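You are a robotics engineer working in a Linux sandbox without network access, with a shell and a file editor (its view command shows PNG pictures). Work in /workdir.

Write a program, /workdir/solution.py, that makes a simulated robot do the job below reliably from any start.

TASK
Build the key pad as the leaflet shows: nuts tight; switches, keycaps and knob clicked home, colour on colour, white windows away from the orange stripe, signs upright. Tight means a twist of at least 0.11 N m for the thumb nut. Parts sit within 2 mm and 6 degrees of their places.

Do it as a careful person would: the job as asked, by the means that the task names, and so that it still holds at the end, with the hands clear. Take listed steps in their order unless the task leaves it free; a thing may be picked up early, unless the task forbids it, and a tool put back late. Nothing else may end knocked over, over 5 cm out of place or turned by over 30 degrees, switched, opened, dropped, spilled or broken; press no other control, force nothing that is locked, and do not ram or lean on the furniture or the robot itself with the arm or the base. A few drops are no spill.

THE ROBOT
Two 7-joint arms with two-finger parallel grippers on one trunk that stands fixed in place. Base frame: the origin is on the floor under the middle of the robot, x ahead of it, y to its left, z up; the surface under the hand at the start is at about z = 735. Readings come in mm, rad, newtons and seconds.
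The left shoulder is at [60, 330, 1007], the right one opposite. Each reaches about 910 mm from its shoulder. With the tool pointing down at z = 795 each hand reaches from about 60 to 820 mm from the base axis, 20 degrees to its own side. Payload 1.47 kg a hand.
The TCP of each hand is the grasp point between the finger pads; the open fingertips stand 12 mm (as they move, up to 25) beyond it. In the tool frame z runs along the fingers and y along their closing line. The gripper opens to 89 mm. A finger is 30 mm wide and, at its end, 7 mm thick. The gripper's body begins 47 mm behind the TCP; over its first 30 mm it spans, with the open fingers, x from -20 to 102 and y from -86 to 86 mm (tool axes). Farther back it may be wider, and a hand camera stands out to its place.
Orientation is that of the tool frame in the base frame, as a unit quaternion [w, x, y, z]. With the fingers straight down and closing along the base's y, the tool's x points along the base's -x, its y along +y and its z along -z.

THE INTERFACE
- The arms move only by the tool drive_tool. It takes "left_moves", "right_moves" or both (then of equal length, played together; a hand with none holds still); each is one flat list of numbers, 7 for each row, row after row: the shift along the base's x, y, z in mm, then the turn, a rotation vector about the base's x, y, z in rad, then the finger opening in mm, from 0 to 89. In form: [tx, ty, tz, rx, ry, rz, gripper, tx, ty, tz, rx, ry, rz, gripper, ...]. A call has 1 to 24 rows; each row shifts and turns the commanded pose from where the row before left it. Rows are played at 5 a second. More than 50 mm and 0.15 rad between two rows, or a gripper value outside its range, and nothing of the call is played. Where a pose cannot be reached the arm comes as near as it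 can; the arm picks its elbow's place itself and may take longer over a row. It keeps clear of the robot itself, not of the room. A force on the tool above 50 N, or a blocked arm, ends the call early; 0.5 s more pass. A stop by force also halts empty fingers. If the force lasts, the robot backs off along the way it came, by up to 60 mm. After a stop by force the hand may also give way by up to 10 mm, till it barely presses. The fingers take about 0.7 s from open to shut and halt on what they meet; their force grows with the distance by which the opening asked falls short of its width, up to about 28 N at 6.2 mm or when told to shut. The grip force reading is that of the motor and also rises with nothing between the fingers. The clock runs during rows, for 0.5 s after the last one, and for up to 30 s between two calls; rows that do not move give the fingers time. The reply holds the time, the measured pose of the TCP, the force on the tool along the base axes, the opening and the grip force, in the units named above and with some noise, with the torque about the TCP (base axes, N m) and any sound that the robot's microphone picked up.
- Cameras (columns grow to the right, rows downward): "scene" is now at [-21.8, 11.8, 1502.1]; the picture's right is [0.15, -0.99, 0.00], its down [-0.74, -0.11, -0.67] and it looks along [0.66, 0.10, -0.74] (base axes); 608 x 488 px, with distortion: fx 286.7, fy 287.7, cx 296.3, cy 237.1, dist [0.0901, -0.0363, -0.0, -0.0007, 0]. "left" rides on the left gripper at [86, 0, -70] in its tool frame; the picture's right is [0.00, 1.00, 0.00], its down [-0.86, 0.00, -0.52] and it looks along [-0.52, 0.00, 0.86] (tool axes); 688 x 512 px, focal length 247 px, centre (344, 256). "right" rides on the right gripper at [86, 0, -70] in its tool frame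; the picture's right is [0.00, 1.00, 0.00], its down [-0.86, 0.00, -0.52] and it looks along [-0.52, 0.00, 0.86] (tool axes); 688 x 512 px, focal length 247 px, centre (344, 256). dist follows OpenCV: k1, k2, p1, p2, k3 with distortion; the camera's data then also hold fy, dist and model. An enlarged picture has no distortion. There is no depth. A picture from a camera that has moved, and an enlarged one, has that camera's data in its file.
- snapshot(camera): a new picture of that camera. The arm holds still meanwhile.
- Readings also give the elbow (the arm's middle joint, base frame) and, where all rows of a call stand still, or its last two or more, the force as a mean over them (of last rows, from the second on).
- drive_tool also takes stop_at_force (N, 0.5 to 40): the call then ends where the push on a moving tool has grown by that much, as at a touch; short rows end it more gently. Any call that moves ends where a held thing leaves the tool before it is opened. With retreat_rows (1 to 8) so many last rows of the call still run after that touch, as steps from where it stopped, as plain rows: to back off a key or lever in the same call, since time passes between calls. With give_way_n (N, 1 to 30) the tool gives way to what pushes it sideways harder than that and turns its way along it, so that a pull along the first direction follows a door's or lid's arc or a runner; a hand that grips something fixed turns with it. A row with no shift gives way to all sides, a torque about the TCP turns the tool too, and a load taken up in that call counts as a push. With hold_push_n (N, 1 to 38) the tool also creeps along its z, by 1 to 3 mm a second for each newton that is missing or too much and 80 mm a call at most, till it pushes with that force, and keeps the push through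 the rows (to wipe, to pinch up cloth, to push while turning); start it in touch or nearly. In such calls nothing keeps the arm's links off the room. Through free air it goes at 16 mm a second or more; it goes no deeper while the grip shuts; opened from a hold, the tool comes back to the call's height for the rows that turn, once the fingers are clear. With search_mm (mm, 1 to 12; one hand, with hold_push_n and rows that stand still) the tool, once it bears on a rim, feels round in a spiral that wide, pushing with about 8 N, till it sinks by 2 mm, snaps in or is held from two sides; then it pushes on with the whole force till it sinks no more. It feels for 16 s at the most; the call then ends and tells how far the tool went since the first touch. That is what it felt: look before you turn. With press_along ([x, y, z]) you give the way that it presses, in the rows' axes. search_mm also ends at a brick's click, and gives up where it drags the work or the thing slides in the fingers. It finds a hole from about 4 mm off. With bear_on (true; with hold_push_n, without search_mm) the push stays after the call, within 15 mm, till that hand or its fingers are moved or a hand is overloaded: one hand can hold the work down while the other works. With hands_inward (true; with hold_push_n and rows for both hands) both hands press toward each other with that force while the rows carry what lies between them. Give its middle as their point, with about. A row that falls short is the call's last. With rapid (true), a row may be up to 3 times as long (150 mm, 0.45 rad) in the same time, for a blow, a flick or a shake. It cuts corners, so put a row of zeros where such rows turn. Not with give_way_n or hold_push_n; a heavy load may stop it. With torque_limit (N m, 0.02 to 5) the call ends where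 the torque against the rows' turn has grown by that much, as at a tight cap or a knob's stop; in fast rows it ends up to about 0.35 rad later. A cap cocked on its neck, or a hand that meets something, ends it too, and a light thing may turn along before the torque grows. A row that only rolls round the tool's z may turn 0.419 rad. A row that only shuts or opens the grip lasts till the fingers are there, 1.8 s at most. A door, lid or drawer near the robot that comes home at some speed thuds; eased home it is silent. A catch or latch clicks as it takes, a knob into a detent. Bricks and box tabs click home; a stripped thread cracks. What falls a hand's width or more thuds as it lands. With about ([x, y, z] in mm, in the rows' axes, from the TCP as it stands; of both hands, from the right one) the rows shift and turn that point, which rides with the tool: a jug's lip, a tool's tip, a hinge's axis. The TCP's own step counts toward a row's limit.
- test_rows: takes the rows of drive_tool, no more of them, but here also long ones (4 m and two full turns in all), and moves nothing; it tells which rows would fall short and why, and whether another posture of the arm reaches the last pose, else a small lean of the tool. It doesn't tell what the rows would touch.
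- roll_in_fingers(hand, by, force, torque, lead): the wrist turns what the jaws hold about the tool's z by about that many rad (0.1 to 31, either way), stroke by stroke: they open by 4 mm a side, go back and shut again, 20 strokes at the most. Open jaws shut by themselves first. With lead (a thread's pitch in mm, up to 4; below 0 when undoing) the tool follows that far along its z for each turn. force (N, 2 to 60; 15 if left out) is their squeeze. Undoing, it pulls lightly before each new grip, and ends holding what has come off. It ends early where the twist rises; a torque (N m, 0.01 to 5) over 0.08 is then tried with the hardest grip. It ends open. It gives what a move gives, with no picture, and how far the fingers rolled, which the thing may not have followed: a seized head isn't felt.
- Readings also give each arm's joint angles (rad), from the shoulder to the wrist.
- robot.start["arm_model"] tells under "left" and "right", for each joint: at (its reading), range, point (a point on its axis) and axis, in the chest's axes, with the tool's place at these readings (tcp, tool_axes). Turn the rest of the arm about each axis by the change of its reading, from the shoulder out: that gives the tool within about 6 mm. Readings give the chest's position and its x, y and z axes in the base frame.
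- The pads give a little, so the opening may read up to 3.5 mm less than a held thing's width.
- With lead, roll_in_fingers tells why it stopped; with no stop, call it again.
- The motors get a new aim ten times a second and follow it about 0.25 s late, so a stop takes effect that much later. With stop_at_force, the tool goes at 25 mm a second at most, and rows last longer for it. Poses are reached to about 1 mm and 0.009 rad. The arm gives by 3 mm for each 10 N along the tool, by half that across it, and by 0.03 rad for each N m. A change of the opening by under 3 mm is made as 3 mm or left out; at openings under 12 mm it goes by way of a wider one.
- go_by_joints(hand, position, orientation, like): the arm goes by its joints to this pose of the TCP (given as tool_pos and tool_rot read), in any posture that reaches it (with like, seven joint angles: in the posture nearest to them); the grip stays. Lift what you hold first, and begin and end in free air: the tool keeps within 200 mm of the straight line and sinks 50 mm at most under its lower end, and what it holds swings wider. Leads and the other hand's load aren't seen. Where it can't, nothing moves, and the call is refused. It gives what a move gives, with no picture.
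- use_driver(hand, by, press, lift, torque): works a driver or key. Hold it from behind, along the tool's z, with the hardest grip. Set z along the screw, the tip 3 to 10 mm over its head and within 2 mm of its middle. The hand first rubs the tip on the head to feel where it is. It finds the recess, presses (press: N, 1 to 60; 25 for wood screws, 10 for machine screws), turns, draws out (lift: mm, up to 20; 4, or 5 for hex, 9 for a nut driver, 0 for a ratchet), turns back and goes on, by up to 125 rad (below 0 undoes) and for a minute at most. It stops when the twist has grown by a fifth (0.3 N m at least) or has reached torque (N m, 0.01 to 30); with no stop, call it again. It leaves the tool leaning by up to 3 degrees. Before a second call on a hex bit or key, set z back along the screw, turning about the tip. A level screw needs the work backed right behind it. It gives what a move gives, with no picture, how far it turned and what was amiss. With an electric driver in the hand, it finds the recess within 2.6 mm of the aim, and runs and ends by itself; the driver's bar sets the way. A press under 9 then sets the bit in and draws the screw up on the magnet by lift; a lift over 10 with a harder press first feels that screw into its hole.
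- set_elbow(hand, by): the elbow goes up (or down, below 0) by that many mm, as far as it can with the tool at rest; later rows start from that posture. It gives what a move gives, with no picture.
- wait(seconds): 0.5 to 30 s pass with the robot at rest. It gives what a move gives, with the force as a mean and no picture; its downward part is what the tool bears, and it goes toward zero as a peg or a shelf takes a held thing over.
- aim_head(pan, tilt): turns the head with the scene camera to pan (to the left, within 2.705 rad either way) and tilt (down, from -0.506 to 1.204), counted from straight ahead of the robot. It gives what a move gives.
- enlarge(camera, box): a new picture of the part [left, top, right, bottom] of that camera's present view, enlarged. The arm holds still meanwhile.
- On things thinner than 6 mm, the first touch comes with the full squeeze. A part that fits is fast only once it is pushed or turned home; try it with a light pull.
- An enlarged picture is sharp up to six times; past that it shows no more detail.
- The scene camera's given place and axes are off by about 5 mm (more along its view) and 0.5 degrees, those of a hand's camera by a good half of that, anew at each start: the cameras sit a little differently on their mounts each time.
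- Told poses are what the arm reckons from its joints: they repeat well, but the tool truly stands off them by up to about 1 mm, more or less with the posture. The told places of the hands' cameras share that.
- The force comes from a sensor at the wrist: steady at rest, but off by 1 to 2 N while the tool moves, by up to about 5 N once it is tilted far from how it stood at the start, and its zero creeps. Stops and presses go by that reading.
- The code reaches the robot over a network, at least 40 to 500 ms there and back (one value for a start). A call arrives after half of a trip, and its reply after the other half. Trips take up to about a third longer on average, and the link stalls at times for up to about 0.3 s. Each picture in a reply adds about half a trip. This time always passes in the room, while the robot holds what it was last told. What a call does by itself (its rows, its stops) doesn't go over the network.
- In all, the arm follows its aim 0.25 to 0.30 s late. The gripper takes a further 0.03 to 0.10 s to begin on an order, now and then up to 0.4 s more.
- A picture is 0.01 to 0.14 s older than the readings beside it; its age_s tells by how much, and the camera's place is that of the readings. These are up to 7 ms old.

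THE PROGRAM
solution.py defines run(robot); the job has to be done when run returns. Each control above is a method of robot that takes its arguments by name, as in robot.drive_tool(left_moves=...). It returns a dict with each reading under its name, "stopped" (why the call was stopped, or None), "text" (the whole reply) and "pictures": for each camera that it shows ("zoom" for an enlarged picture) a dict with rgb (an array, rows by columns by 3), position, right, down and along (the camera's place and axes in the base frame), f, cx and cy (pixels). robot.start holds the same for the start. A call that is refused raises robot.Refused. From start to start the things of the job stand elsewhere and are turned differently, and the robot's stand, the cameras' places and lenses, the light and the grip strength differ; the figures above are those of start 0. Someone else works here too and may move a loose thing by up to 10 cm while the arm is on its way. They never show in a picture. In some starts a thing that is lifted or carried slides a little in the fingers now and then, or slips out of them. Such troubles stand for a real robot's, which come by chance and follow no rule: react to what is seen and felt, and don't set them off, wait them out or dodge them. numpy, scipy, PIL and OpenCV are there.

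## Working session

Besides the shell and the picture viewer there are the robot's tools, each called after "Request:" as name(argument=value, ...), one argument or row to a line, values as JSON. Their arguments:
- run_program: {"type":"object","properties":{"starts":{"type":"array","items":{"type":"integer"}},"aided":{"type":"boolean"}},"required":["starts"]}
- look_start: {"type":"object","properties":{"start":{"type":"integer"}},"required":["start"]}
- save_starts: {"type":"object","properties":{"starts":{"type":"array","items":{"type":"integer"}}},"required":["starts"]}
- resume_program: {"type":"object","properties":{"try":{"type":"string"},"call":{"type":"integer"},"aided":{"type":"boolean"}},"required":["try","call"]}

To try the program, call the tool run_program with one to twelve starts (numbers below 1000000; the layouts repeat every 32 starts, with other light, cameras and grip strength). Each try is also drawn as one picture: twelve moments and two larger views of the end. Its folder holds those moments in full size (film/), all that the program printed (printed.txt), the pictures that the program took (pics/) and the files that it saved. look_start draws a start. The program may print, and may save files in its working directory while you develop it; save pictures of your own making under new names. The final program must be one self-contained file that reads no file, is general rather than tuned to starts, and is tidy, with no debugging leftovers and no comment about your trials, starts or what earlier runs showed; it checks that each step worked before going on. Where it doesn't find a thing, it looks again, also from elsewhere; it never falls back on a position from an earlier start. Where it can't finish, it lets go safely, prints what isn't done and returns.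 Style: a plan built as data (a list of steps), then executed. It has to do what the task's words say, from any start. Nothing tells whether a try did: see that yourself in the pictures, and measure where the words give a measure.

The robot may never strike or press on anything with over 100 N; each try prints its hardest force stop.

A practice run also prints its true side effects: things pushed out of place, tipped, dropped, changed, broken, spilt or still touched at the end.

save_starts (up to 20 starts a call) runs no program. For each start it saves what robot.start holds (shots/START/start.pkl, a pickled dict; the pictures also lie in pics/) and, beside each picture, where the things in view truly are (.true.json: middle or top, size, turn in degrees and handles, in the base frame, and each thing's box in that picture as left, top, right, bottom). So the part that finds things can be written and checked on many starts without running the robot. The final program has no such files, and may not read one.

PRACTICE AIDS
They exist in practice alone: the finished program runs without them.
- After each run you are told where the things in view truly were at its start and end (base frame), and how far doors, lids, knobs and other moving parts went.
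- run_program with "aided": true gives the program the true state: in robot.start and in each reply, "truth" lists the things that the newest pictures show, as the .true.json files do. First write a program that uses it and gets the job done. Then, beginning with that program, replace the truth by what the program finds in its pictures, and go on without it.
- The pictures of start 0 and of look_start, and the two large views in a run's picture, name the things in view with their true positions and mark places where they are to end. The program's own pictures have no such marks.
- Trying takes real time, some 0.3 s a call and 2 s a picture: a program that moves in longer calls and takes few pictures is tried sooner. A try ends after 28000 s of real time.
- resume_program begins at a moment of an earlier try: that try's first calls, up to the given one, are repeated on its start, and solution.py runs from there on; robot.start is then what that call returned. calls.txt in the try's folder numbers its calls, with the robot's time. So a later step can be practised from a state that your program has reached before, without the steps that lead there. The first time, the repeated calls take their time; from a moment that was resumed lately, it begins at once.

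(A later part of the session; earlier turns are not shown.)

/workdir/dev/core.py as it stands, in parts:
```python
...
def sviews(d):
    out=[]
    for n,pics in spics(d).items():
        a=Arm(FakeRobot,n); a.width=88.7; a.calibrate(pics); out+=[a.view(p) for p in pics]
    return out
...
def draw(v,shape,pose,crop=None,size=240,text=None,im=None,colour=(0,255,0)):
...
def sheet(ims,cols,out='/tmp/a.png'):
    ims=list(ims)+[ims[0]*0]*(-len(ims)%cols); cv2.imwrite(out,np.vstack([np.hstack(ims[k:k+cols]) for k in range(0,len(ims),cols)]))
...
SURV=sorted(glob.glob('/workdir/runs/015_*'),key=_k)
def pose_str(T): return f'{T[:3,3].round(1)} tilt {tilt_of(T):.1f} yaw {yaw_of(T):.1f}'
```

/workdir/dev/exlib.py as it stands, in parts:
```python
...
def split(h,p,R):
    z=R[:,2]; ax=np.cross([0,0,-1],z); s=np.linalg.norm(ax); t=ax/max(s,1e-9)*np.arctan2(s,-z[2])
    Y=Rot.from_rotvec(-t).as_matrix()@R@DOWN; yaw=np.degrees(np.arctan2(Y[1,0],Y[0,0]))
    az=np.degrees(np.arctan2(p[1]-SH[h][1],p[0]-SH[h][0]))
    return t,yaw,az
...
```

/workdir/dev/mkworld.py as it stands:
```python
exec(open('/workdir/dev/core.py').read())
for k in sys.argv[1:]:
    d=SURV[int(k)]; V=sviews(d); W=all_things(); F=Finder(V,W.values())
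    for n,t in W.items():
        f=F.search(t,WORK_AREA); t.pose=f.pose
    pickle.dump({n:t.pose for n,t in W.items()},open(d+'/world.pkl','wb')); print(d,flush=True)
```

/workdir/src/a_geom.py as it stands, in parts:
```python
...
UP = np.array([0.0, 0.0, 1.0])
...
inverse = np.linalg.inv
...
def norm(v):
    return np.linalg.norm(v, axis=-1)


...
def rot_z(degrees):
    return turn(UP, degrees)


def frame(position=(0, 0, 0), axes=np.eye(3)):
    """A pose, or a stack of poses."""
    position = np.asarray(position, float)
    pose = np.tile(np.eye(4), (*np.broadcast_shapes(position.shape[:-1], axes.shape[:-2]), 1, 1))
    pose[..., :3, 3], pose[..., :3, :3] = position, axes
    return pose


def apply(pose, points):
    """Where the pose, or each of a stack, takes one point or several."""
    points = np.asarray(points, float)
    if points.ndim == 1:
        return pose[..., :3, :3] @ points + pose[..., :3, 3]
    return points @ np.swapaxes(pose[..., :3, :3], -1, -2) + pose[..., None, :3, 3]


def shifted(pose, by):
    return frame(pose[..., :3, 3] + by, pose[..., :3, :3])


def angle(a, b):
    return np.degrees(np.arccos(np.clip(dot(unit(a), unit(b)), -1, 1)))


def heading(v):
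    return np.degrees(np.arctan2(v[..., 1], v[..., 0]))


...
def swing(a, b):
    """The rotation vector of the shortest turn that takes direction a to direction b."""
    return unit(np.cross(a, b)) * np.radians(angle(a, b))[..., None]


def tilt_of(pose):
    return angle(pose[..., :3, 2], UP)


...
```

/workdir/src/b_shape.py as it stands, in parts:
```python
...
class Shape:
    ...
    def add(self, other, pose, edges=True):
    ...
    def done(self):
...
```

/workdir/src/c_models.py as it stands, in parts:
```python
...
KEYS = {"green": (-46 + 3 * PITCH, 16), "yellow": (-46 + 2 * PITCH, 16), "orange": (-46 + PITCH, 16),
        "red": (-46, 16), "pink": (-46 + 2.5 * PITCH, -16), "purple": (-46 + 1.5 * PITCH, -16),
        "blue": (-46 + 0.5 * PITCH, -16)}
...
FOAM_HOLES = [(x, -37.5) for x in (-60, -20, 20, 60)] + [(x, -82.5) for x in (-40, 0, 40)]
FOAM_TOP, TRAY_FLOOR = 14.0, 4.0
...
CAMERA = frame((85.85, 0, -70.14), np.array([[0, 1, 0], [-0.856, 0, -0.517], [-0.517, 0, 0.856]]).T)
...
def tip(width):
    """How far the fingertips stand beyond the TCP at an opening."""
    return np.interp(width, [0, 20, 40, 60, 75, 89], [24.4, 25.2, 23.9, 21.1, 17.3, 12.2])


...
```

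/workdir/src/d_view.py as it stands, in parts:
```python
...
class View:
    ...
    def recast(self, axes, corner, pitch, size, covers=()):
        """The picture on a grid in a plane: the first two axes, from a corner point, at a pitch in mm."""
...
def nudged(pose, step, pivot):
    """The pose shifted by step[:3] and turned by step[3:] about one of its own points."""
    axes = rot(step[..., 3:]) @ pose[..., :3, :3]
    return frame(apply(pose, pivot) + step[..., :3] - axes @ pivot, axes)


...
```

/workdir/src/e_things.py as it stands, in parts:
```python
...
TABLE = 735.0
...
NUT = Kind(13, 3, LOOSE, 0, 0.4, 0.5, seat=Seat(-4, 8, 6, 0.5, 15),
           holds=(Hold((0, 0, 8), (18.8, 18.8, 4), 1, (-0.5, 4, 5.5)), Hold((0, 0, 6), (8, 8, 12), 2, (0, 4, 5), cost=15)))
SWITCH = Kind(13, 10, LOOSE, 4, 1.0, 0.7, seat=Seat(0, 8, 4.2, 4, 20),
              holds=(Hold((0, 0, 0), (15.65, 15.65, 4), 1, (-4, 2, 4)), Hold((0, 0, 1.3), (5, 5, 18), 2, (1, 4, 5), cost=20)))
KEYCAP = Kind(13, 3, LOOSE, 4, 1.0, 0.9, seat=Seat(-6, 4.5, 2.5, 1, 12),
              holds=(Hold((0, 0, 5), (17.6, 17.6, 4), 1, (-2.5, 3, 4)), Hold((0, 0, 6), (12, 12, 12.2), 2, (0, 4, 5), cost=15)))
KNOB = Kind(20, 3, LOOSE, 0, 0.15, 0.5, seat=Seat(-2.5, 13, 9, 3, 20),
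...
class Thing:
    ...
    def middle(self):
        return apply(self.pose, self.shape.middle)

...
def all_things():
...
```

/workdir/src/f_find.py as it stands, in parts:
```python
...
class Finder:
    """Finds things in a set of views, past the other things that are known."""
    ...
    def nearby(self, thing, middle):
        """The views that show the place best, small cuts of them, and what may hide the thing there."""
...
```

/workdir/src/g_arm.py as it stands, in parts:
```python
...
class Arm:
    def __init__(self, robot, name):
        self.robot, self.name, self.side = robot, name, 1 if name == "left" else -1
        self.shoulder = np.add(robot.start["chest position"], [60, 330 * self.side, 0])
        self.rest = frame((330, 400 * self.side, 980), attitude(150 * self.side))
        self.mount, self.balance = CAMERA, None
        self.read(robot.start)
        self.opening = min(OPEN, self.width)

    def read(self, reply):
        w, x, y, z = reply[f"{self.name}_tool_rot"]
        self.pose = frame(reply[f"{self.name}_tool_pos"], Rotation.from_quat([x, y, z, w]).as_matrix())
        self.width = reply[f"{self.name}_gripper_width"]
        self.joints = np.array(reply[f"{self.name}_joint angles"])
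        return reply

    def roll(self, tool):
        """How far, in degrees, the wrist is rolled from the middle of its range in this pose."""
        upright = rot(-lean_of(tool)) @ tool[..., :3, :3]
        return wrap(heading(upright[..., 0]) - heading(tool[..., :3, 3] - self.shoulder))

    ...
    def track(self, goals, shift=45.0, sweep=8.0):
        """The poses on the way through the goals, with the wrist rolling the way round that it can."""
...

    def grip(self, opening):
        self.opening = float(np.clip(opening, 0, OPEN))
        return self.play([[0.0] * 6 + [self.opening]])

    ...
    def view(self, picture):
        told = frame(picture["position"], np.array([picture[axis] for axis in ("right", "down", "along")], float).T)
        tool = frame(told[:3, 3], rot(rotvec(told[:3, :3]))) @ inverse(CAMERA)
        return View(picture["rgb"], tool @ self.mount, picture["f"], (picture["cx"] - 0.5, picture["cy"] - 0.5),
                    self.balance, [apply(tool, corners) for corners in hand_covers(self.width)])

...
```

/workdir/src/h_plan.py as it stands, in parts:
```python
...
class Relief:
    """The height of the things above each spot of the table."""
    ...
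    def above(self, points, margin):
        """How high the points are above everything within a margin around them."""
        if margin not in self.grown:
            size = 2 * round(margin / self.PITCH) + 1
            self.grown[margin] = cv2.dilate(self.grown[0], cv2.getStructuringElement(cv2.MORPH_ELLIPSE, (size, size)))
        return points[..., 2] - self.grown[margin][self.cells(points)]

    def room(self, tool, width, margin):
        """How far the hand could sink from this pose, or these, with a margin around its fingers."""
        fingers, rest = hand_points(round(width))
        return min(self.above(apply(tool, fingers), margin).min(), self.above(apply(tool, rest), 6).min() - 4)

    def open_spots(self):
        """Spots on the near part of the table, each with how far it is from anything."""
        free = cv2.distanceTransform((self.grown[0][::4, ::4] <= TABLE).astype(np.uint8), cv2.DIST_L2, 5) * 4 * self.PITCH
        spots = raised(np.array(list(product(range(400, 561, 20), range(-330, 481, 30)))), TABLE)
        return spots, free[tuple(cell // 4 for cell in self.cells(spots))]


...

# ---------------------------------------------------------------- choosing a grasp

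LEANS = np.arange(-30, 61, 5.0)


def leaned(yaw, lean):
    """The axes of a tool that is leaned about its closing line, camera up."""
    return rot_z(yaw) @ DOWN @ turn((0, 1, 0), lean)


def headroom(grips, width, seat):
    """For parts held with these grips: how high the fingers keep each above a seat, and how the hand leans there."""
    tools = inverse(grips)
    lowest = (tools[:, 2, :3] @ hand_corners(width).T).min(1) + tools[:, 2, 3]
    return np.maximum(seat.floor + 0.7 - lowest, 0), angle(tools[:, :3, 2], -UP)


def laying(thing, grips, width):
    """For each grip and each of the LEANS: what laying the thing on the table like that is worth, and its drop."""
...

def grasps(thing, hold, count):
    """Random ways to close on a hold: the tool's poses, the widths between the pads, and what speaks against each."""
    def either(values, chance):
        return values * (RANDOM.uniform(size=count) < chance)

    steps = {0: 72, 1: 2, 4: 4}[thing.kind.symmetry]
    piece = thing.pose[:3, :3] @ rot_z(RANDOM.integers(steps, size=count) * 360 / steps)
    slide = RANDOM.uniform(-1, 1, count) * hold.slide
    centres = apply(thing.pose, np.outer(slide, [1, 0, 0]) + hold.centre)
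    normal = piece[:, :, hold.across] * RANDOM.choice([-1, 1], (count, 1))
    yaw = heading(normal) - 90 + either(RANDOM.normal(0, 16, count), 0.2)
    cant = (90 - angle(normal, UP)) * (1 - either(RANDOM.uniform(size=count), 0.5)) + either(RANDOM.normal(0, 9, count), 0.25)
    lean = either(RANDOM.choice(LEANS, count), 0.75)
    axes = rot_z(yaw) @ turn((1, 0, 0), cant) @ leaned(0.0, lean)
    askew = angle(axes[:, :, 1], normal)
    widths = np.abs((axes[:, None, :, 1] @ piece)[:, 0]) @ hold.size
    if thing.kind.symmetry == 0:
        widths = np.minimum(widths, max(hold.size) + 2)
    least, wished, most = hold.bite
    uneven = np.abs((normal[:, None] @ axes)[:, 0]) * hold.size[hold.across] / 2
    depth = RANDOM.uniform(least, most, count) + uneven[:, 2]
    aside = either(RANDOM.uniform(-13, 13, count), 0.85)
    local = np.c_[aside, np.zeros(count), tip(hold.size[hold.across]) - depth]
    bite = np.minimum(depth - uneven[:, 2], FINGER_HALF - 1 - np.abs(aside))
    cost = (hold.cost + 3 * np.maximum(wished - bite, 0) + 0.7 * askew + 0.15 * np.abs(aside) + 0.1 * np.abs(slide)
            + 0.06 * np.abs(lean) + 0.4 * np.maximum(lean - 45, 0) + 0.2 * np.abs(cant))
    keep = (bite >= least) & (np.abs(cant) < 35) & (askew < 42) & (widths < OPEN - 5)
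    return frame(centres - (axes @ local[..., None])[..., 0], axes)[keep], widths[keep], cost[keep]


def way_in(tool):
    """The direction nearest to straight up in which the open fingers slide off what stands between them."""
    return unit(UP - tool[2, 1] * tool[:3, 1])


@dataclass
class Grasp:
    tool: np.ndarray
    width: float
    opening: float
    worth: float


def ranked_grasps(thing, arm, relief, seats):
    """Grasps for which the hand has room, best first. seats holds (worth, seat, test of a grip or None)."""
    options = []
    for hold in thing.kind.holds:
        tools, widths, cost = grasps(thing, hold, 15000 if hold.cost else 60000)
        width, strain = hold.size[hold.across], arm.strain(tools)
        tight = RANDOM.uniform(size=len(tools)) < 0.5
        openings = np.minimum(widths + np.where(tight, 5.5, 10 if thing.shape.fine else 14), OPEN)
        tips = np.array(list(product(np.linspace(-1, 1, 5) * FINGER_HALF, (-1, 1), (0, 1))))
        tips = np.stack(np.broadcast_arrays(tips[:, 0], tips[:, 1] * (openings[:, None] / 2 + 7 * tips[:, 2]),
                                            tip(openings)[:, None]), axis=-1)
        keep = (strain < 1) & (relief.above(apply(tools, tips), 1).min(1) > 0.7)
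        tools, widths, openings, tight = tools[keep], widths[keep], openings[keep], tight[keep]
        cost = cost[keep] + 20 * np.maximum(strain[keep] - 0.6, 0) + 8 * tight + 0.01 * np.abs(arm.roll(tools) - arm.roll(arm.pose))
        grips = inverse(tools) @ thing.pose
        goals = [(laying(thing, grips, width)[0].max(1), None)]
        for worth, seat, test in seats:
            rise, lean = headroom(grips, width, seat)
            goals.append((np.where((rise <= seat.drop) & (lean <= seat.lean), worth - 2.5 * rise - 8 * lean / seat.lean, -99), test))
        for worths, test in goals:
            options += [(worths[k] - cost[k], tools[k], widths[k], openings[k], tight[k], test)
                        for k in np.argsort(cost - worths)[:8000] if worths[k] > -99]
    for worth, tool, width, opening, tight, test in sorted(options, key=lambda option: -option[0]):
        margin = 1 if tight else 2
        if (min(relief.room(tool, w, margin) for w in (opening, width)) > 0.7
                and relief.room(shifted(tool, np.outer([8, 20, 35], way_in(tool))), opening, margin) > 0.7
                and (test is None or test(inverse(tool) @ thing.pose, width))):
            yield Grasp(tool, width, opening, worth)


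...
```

```bash
cd /workdir; python - <<'E'
import re
p='src/h_plan.py'; s=open(p).read()
s=s.replace('''@dataclass
class Grasp:
    tool: np.ndarray
    width: float
    opening: float
    worth: float

''','''def gripped(thing, hold, tool):
    """The thing's pose in the tool's frame once the pads have squared and centred it."""
    grip = inverse(tool) @ thing.pose
    across = grip[1, :3] * (UP if hold.across == 2 else 1 - UP)
    if thing.kind.symmetry:
        across *= np.abs(across) == np.abs(across).max()
    squaring = swing(grip[:3, :3] @ across, np.array([0, 1, 0]))
    return nudged(grip, np.r_[0, -apply(grip, hold.centre)[1], 0, squaring], hold.centre)


@dataclass
class Grasp:
    tool: np.ndarray
    hold: Hold
    opening: float
    worth: float

    @property
    def width(self):
        return self.hold.size[self.hold.across]

''')
s=s.replace('''def ranked_grasps(thing, arm, relief, seats):
    """Grasps for which the hand has room, best first. seats holds (worth, seat, test of a grip or None)."""''','''def ranked_grasps(thing, arm, relief, offers):
    """Grasps for which the hand has room, best first: those that serve an offer, or else lay the thing out better."""''')
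s=s.replace('''        for worth, seat, test in seats:
            rise, lean = headroom(grips, width, seat)
            goals.append((np.where((rise <= seat.drop) & (lean <= seat.lean), worth - 2.5 * rise - 8 * lean / seat.lean, -99), test))
        for worths, test in goals:
            options += [(worths[k] - cost[k], tools[k], widths[k], openings[k], tight[k], test)
                        for k in np.argsort(cost - worths)[:8000] if worths[k] > -99]
    for worth, tool, width, opening, tight, test in sorted(options, key=lambda option: -option[0]):
        margin = 1 if tight else 2
        if (min(relief.room(tool, w, margin) for w in (opening, width)) > 0.7
                and relief.room(shifted(tool, np.outer([8, 20, 35], way_in(tool))), opening, margin) > 0.7
                and (test is None or test(inverse(tool) @ thing.pose, width))):
            yield Grasp(tool, width, opening, worth)
''','''        for offer in offers:
            rise, lean = headroom(grips, width, offer.seat)
            worths = offer.worth - 2.5 * rise - 8 * lean / offer.seat.lean
            goals.append((np.where((rise <= offer.seat.drop) & (lean <= offer.seat.lean), worths, -99), offer))
        for worths, offer in goals:
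            options += [(Grasp(tools[k], hold, openings[k], worths[k] - cost[k]), 1 if tight[k] else 2, offer)
                        for k in np.argsort(cost - worths)[:8000] if worths[k] > -99]
    for grasp, margin, offer in sorted(options, key=lambda option: -option[0].worth):
        tool, grip = grasp.tool, inverse(grasp.tool) @ thing.pose
        if (all(relief.room(tool, width, margin) > 0.7 for width in (grasp.opening, grasp.width))
                and relief.room(shifted(tool, np.outer([8, 20, 35], way_in(tool))), grasp.opening, margin) > 0.7
                and (offer is None or any(seatings(arm, relief, grip, grasp.width, offer)))):
            yield grasp
''')
s=s.replace('''# ---------------------------------------------------------------- choosing a grasp

LEANS = np.arange(-30, 61, 5.0)
''','''def routes(arm, relief, goal, opening):
    """Lists of poses that bring the hand and its load to a goal clear of everything, the shortest first."""
    def at(pose, height, x=np.inf):
        return frame(np.clip(pose[:3, 3], [0, -np.inf, height], [x, np.inf, np.inf]), pose[:3, :3])

    def clearance(poses):
        load = relief.above(apply(poses @ arm.grip, arm.load.shape.points), 6).min() if arm.load else np.inf
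        return min(load, *(relief.room(poses, width, 6) for width in {opening, arm.opening}))

    ends = np.array([arm.pose, goal])
    least, most = min(clearance(ends) - 1, 12), max(arm.strain(ends).max() + 0.02, 1)
    ways = [[goal]] + [[at(arm.pose, height), at(goal, height), goal] for height in (830, 870, 930)]
    ways += [[at(arm.pose, 850), at(arm.pose, height, 450), at(goal, height, 450), at(goal, 850), goal] for height in (900, 1000)]
    for way in ways:
        poses = arm.track(way, 12, 4)
        if arm.strain(poses).max() <= most and clearance(poses) >= least:
            yield way


# ---------------------------------------------------------------- choosing where to put a thing

LEANS = np.arange(-30, 61, 5.0)
YAWS = np.arange(0, 360, 15.0)


@dataclass
class Goal:
    """A place for a thing, or a stack of places to choose from: on the host that takes it, or on the table."""
    place: np.ndarray
    seat: Seat
    host: Thing = None
    worth: float = 0.0
    rise: float = 0.0       # how high above it the thing is let go

    @property
    def pose(self):
        return self.host.pose @ self.place if self.host else self.place
''')
s=s.replace('''def grasps(thing, hold, count):''','''def seatings(arm, relief, grip, width, offer, slack=0):
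    """Those places of an offer where the hand has room with this grip, the easiest first."""
    (rise,), (lean,) = headroom(grip[None], width, offer.seat)
    if rise <= offer.seat.drop + slack and lean <= offer.seat.lean + 5 * slack:
        tools = shifted(offer.pose @ inverse(grip), rise * UP)
        strain = arm.strain(tools)
        for k in np.argsort(np.maximum(strain, 0.5) + np.abs(arm.roll(tools) - arm.roll(arm.pose)) / 500)[:30]:
            if strain[k] < 1 + 0.05 * slack and all(relief.room(tools[k], w, 0 if slack else 1) > 0.3 - 2 * slack
                                                    for w in (width, width + 5)):
                yield Goal(offer.place[k], offer.seat, offer.host, rise=rise)


def layings(arm, relief, width, wish):
    """Places on the open table for the thing in the hand, from which it is easy to take up again."""
    shape = arm.load.shape
    (worths,), (drops,) = laying(arm.load, arm.grip[None], width)
    spots, free = relief.open_spots()
    spots = spots[np.argsort(norm(spots[:, :2] - wish) + 20 * np.maximum(shape.radius + 50 - free, 0))[:8]]
    for k, spot in product(np.argsort(drops / 100 - worths)[:5], spots):
        poses = frame(axes=leaned(YAWS, LEANS[k])) @ arm.grip
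        shift = spot - apply(poses, shape.middle)
        shift[:, 2] = TABLE + drops[k] - apply(poses[0], shape.corners)[:, 2].min()
        poses = shifted(poses, shift)
        tools = poses @ inverse(arm.grip)
        again = frame(spot, leaned(heading(poses[:, :3, 2]), min(tilt_of(poses[0]), 50)))
        strain = np.maximum(arm.strain(tools), arm.strain(again) if tilt_of(poses[0]) > 15 else 0)
        for j in np.argsort(np.maximum(strain, 0.4) + np.abs(arm.roll(tools) - arm.roll(arm.pose)) / 500)[:6]:
            if arm.strain(tools[j]) < 1 and relief.room(shifted(tools[j], 5 * UP), width + 6, 6) > 0:
                yield Goal(poses[j], ON_TABLE)


# ---------------------------------------------------------------- choosing a grasp

def grasps(thing, hold, count):''')
open(p,'w').write(s)
p='src/g_arm.py'; s=open(p).read()
s=s.replace('''        self.mount, self.balance = CAMERA, None
''','''        self.mount, self.balance = CAMERA, None
        self.load, self.grip = None, None   # what it holds, and that thing's pose in the tool's frame
''')
s=s.replace('def grip(self, opening):','def jaws(self, opening):')
open(p,'w').write(s)
E
cat > dev/tplan.py <<'E'
exec(open('/workdir/dev/core.py').read())
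for k in sys.argv[1:]:
    d=SURV[int(k)]; W=all_things(); print(d)
    for n,p in pickle.load(open(d+'/world.pkl','rb')).items(): W[n].pose=p
    arms=[Arm(FakeRobot,n) for n in('left','right')]
    for a in arms: a.pose=a.rest
    base=W['base']; turns=frame(axes=rot_z(YAWS))
    for n in ['base','board','plate','left nut','right nut']+[f'{c} switch' for c in KEYS]+[f'{c} keycap' for c in KEYS]+['knob']:
        t=W[n]; t0=time.time(); R=Relief([x for x in W.values() if x is not t]); t1=time.time()
        arm=min(arms,key=lambda a:norm(a.shoulder-t.middle))
        if n=='base': offers=[Goal(frame((430,0,TABLE),rot_z(-90.))[None],t.kind.seat,None,100)]
        else: offers=[Goal(t.place@turns[:1 if t.kind.symmetry else None],t.kind.seat,base,100)]
        if t.kind is SWITCH: offers.append(Goal(np.concatenate([frame((*h,FOAM_TOP+4.5))@turns for h in FOAM_HOLES]),IN_FOAM,W['switch tray'],70))
        g=next(ranked_grasps(t,arm,R,offers),None); t2=time.time()
        if g is None: print(f'{n:14s} NONE',pose_str(t.pose),f'{t2-t1:.1f}s')
        elif g.worth<85 or t2-t1>4:
            gr=inverse(g.tool)@t.pose
            print(f'{n:14s} {arm.name[0]} tilt {tilt_of(t.pose):3.0f} worth {g.worth:3.0f} w{g.width:.0f} open {g.opening-g.width:.0f} lean {angle(g.tool[:3,2],-UP):.0f} rel {angle(gr[:3,2],-UP):.0f} strain {arm.strain(g.tool):.2f} x{gr[0,3]:.0f} bite {tip(g.width)-gr[2,3]:.1f} {t1-t0:.1f}+{t2-t1:.1f}s',flush=True)
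        if n=='base': t.pose=offers[0].place[0]
        else: base.shape.add(t.shape,t.place).done(); del W[n]
E
(OMP_NUM_THREADS=1 python dev/tplan.py 0 1 > /tmp/p0 2>&1 & OMP_NUM_THREADS=1 python dev/tplan.py 3 6 >/tmp/p1 2>&1; wait); cat /tmp/p0 /tmp/p1
```

```text
/workdir/runs/015_start0
left nut       NONE [762.8   8.1 733. ] tilt 2.5 yaw -94.3 0.3s
right nut      NONE [553.    2.7 738.5] tilt 5.1 yaw 44.3 0.3s
green switch   l tilt  76 worth  57 w16 open 10 lean 60 rel 16 strain -0.00 x-7 bite -3.8 0.2+0.3s
yellow switch  l tilt  44 worth  44 w16 open 11 lean 39 rel 6 strain 0.10 x-12 bite -1.3 0.2+0.3s
orange switch  l tilt 109 worth  16 w16 open 10 lean 6 rel 104 strain 0.59 x-10 bite 2.4 0.2+0.3s
red switch     l tilt  33 worth  56 w16 open 10 lean 27 rel 7 strain 0.46 x-13 bite 0.5 0.2+0.7s
pink switch    l tilt 112 worth   1 w16 open 10 lean 1 rel 112 strain -0.14 x-7 bite -2.7 0.2+0.3s
blue switch    l tilt   3 worth  81 w16 open 10 lean 1 rel 2 strain 0.30 x0 bite -3.7 0.2+1.9s
/workdir/runs/015_start2
board          l tilt   0 worth  67 w6 open 14 lean 25 rel 25 strain 0.60 x-10 bite -6.9 0.2+0.3s
plate          r tilt   1 worth  50 w56 open 18 lean 30 rel 30 strain 0.98 x-8 bite -9.0 0.2+0.3s
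right nut      r tilt   0 worth  82 w19 open 10 lean 15 rel 15 strain 0.87 x3 bite -4.8 0.2+0.3s
yellow switch  l tilt 108 worth  12 w16 open 10 lean 50 rel 58 strain -1.13 x-12 bite 2.4 0.2+0.3s
orange switch  l tilt 136 worth   1 w16 open 10 lean 50 rel 86 strain -1.37 x-12 bite 2.2 0.2+0.3s
red switch     l tilt 108 worth   9 w16 open 10 lean 10 rel 118 strain 0.71 x-10 bite 2.2 0.2+0.3s
pink switch    l tilt  48 worth -24 w16 open 11 lean 1 rel 48 strain 0.16 x10 bite -1.5 0.2+0.3s
purple switch  NONE [902.8 408.4 741.5] tilt 74.8 yaw -53.2 0.3s
blue switch    l tilt  77 worth  -8 w16 open 11 lean 5 rel 72 strain 0.22 x11 bite -3.9 0.2+0.3s
red keycap     r tilt   3 worth  36 w18 open 10 lean 1 rel 3 strain 0.05 x10 bite -1.0 0.2+1.0s
blue keycap    l tilt   1 worth  78 w18 open 10 lean 5 rel 6 strain 0.60 x1 bite -7.4 0.2+0.4s
/workdir/runs/015_start6
board          l tilt  21 worth  69 w6 open 14 lean 0 rel 21 strain 0.60 x5 bite -8.0 0.2+0.3s
plate          r tilt   0 worth  81 w56 open 14 lean 0 rel 0 strain 0.98 x70 bite -0.7 0.2+0.3s
green switch   l tilt   1 worth  66 w16 open 10 lean 15 rel 15 strain 1.00 x0 bite -1.1 0.2+0.3s
orange switch  l tilt 109 worth   5 w16 open 10 lean 1 rel 109 strain 0.95 x-6 bite 2.1 0.2+0.3s
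red switch     NONE [891.3 384.  740.2] tilt 109.1 yaw -133.3 0.3s
purple switch  l tilt   3 worth  79 w16 open 10 lean 10 rel 7 strain 0.91 x-7 bite 1.5 0.2+0.5s
blue switch    l tilt 132 worth -10 w16 open 10 lean 2 rel 132 strain 0.08 x-7 bite -3.3 0.2+0.3s
yellow keycap  r tilt   0 worth  83 w18 open 6 lean 0 rel 0 strain 0.41 x6 bite -4.4 0.2+1.0s
orange keycap  NONE [ 580.5 -164.9  739. ] tilt 1.0 yaw -8.3 0.4s
/workdir/runs/015_start12
green switch   l tilt 109 worth  12 w16 open 10 lean 45 rel 64 strain -0.05 x-12 bite 2.2 0.2+0.3s
yellow switch  l tilt 109 worth  15 w16 open 10 lean 1 rel 109 strain -0.06 x-10 bite 2.5 0.2+0.3s
orange switch  l tilt  65 worth  12 w16 open 10 lean 30 rel 35 strain 0.54 x12 bite 0.3 0.2+0.3s
red switch     l tilt   2 worth  85 w16 open 10 lean 5 rel 4 strain 0.06 x1 bite -1.5 0.2+2.7s
pink switch    l tilt 108 worth   1 w16 open 5 lean 2 rel 108 strain 0.86 x-12 bite 3.7 0.2+0.3s
purple switch  l tilt 110 worth   7 w16 open 10 lean 0 rel 110 strain 0.97 x-12 bite 3.1 0.2+0.3s
blue switch    l tilt   1 worth  79 w16 open 10 lean 5 rel 4 strain 0.43 x3 bite -3.8 0.2+2.0s
purple keycap  r tilt   2 worth  38 w18 open 10 lean 0 rel 2 strain -0.46 x-5 bite -1.1 0.2+4.2s
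blue keycap    r tilt   3 worth  20 w18 open 10 lean 40 rel 39 strain 0.22 x-16 bite -4.6 0.2+0.3s
```

```bash
cd /workdir; cat > dev/vrel.py <<'E'
exec(open('/workdir/dev/core.py').read())
ims=[]
for a in sys.argv[1:]:
    k,n=a.split(':'); d=SURV[int(k)]; W=all_things(); n=n.replace('_',' ')
    for m,p in pickle.load(open(d+'/world.pkl','rb')).items(): W[m].pose=p
    V=sviews(d); t=W[n]; v=Finder(V,W.values()).nearby(t,t.middle)[0][0]
    top=v.recast(np.array([[0,-1,0],[-1,0,0],[0,0,-1.]]).T,t.middle+[50,50,0],100/300,(300,300))
    im=draw(top,t.shape,t.pose,text=a)
    for o in W.values():
        if o is not t and norm(o.middle-t.middle)<o.shape.radius+60: draw(top,o.shape,o.pose,im=im,colour=(255,0,255))
    ims.append(im)
sheet(ims,4)
E
rm -f /tmp/a.png; python dev/vrel.py 0:left_nut 0:right_nut 1:purple_switch 1:pink_switch 1:red_keycap 3:red_switch 3:orange_keycap 6:blue_keycap
```

```text
(no output)
```

View /tmp/a.png

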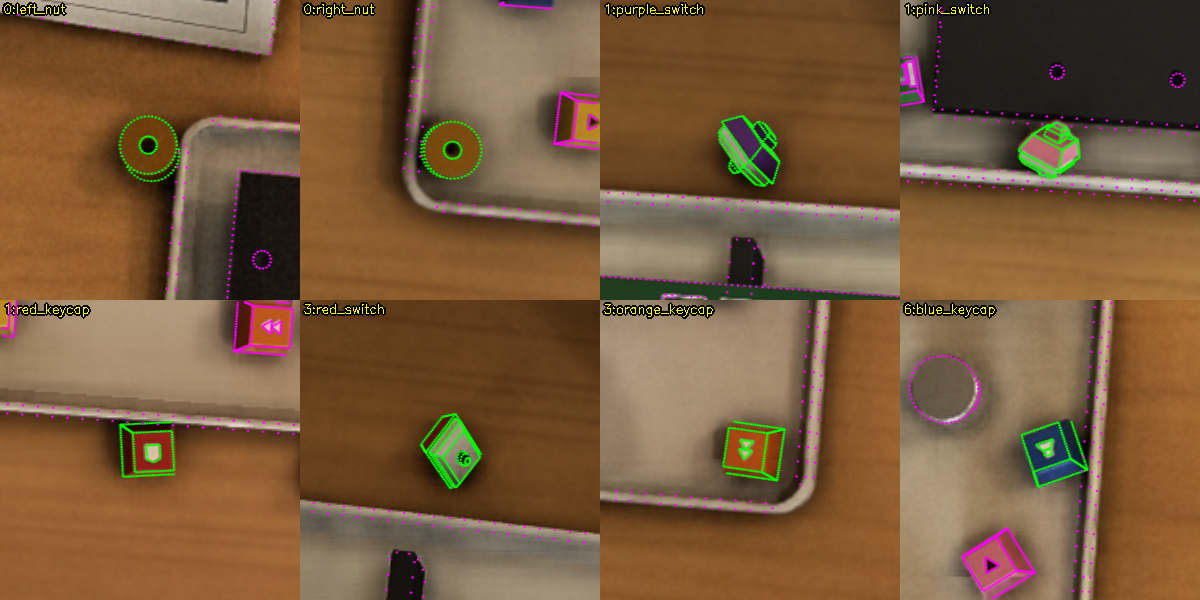

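```bash
cd /workdir
python - <<'E'
p='src/e_things.py'; s=open(p).read()
s=s.replace("(18.8, 18.8, 4), 1, (-0.5, 4, 5.5))","(18.8, 18.8, 4), 1, (-2, 4, 5.5))")
s=s.replace("(17.6, 17.6, 4), 1, (-2.5, 3, 4))","(17.6, 17.6, 4), 1, (-5.2, 3, 4))")
s=s.replace("(15.65, 15.65, 4), 1, (-4, 2, 4))","(15.65, 15.65, 4), 1, (-4.5, 2, 4))")
open(p,'w').write(s)
p='src/h_plan.py'; s=open(p).read()
s=s.replace("either(RANDOM.normal(0, 16, count), 0.2)","either(RANDOM.normal(0, 28 if thing.shape.fine else 10, count), 0.3)")
s=s.replace("(askew < 42)","(askew < 52)")
s=s.replace('''    def open_spots(self):''','''    def rested(self, thing):
        """The thing's pose, moved onto the table or a tray's floor if it seems to be a little above or below it."""
        lowest = apply(thing.pose, thing.shape.corners)[:, 2].min()
        gap = self.above(np.r_[thing.middle[:2], lowest], 0)
        return shifted(thing.pose, -gap * UP * (abs(gap) < 2.5 and lowest - gap < TABLE + TRAY_FLOOR + 1))

    def open_spots(self):''')
open(p,'w').write(s)
p='dev/tplan.py'; s=open(p).read()
s=s.replace("        g=next(ranked_grasps(t,arm,R,offers),None); t2","        t.pose=R.rested(t)\n        g=next(ranked_grasps(t,arm,R,offers),None); t2")
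s=s.replace("g.worth<85 or t2-t1>4","g.worth<(0 if t.kind is SWITCH else 70) or t2-t1>4")
open(p,'w').write(s)
E
(OMP_NUM_THREADS=1 python dev/tplan.py 0 1 2 4 > /tmp/p0 2>&1 & OMP_NUM_THREADS=1 python dev/tplan.py 3 5 6 7 >/tmp/p1 2>&1; wait); cat /tmp/p0 /tmp/p1
```

```text
/workdir/runs/015_start0
left nut       l tilt   2 worth  58 w19 open 12 lean 14 rel 12 strain 0.95 x10 bite -6.9 0.2+0.3s
pink switch    l tilt 112 worth  -1 w16 open 10 lean 1 rel 112 strain -0.13 x-8 bite -3.4 0.2+0.3s
/workdir/runs/015_start2
board          l tilt   0 worth  67 w6 open 14 lean 20 rel 20 strain 0.71 x-5 bite -7.9 0.2+0.3s
plate          r tilt   1 worth  45 w56 open 10 lean 35 rel 35 strain 0.94 x0 bite -6.0 0.2+0.3s
pink switch    l tilt  48 worth -13 w16 open 13 lean 2 rel 48 strain 0.18 x13 bite -2.1 0.2+0.3s
purple switch  l tilt  75 worth -45 w16 open 7 lean 50 rel 116 strain 0.90 x-12 bite 1.3 0.2+0.3s
red keycap     r tilt   3 worth  36 w18 open 10 lean 1 rel 3 strain 0.05 x11 bite -1.7 0.2+1.0s
/workdir/runs/015_start3
green switch   l tilt 112 worth  -4 w16 open 10 lean 20 rel 92 strain 0.58 x-6 bite -4.2 0.1+0.3s
pink switch    l tilt  89 worth  -1 w16 open 10 lean 20 rel 70 strain 0.44 x12 bite 3.1 0.1+0.3s
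/workdir/runs/015_start8
/workdir/runs/015_start6
board          l tilt  21 worth  69 w6 open 14 lean 0 rel 21 strain 0.60 x5 bite -8.0 0.2+0.4s
red switch     l tilt 109 worth -39 w16 open 8 lean 40 rel 144 strain 0.93 x-13 bite 2.9 0.2+0.3s
blue switch    l tilt 132 worth  -7 w16 open 10 lean 2 rel 132 strain 0.08 x-6 bite -2.6 0.2+0.3s
/workdir/runs/015_start10
yellow switch  l tilt 110 worth  -3 w16 open 10 lean 1 rel 110 strain 0.52 x-9 bite -3.6 0.2+0.3s
/workdir/runs/015_start12
/workdir/runs/015_start15
plate          r tilt   0 worth  10 w56 open 14 lean 17 rel 17 strain 0.99 x12 bite -2.6 0.2+0.3s
```

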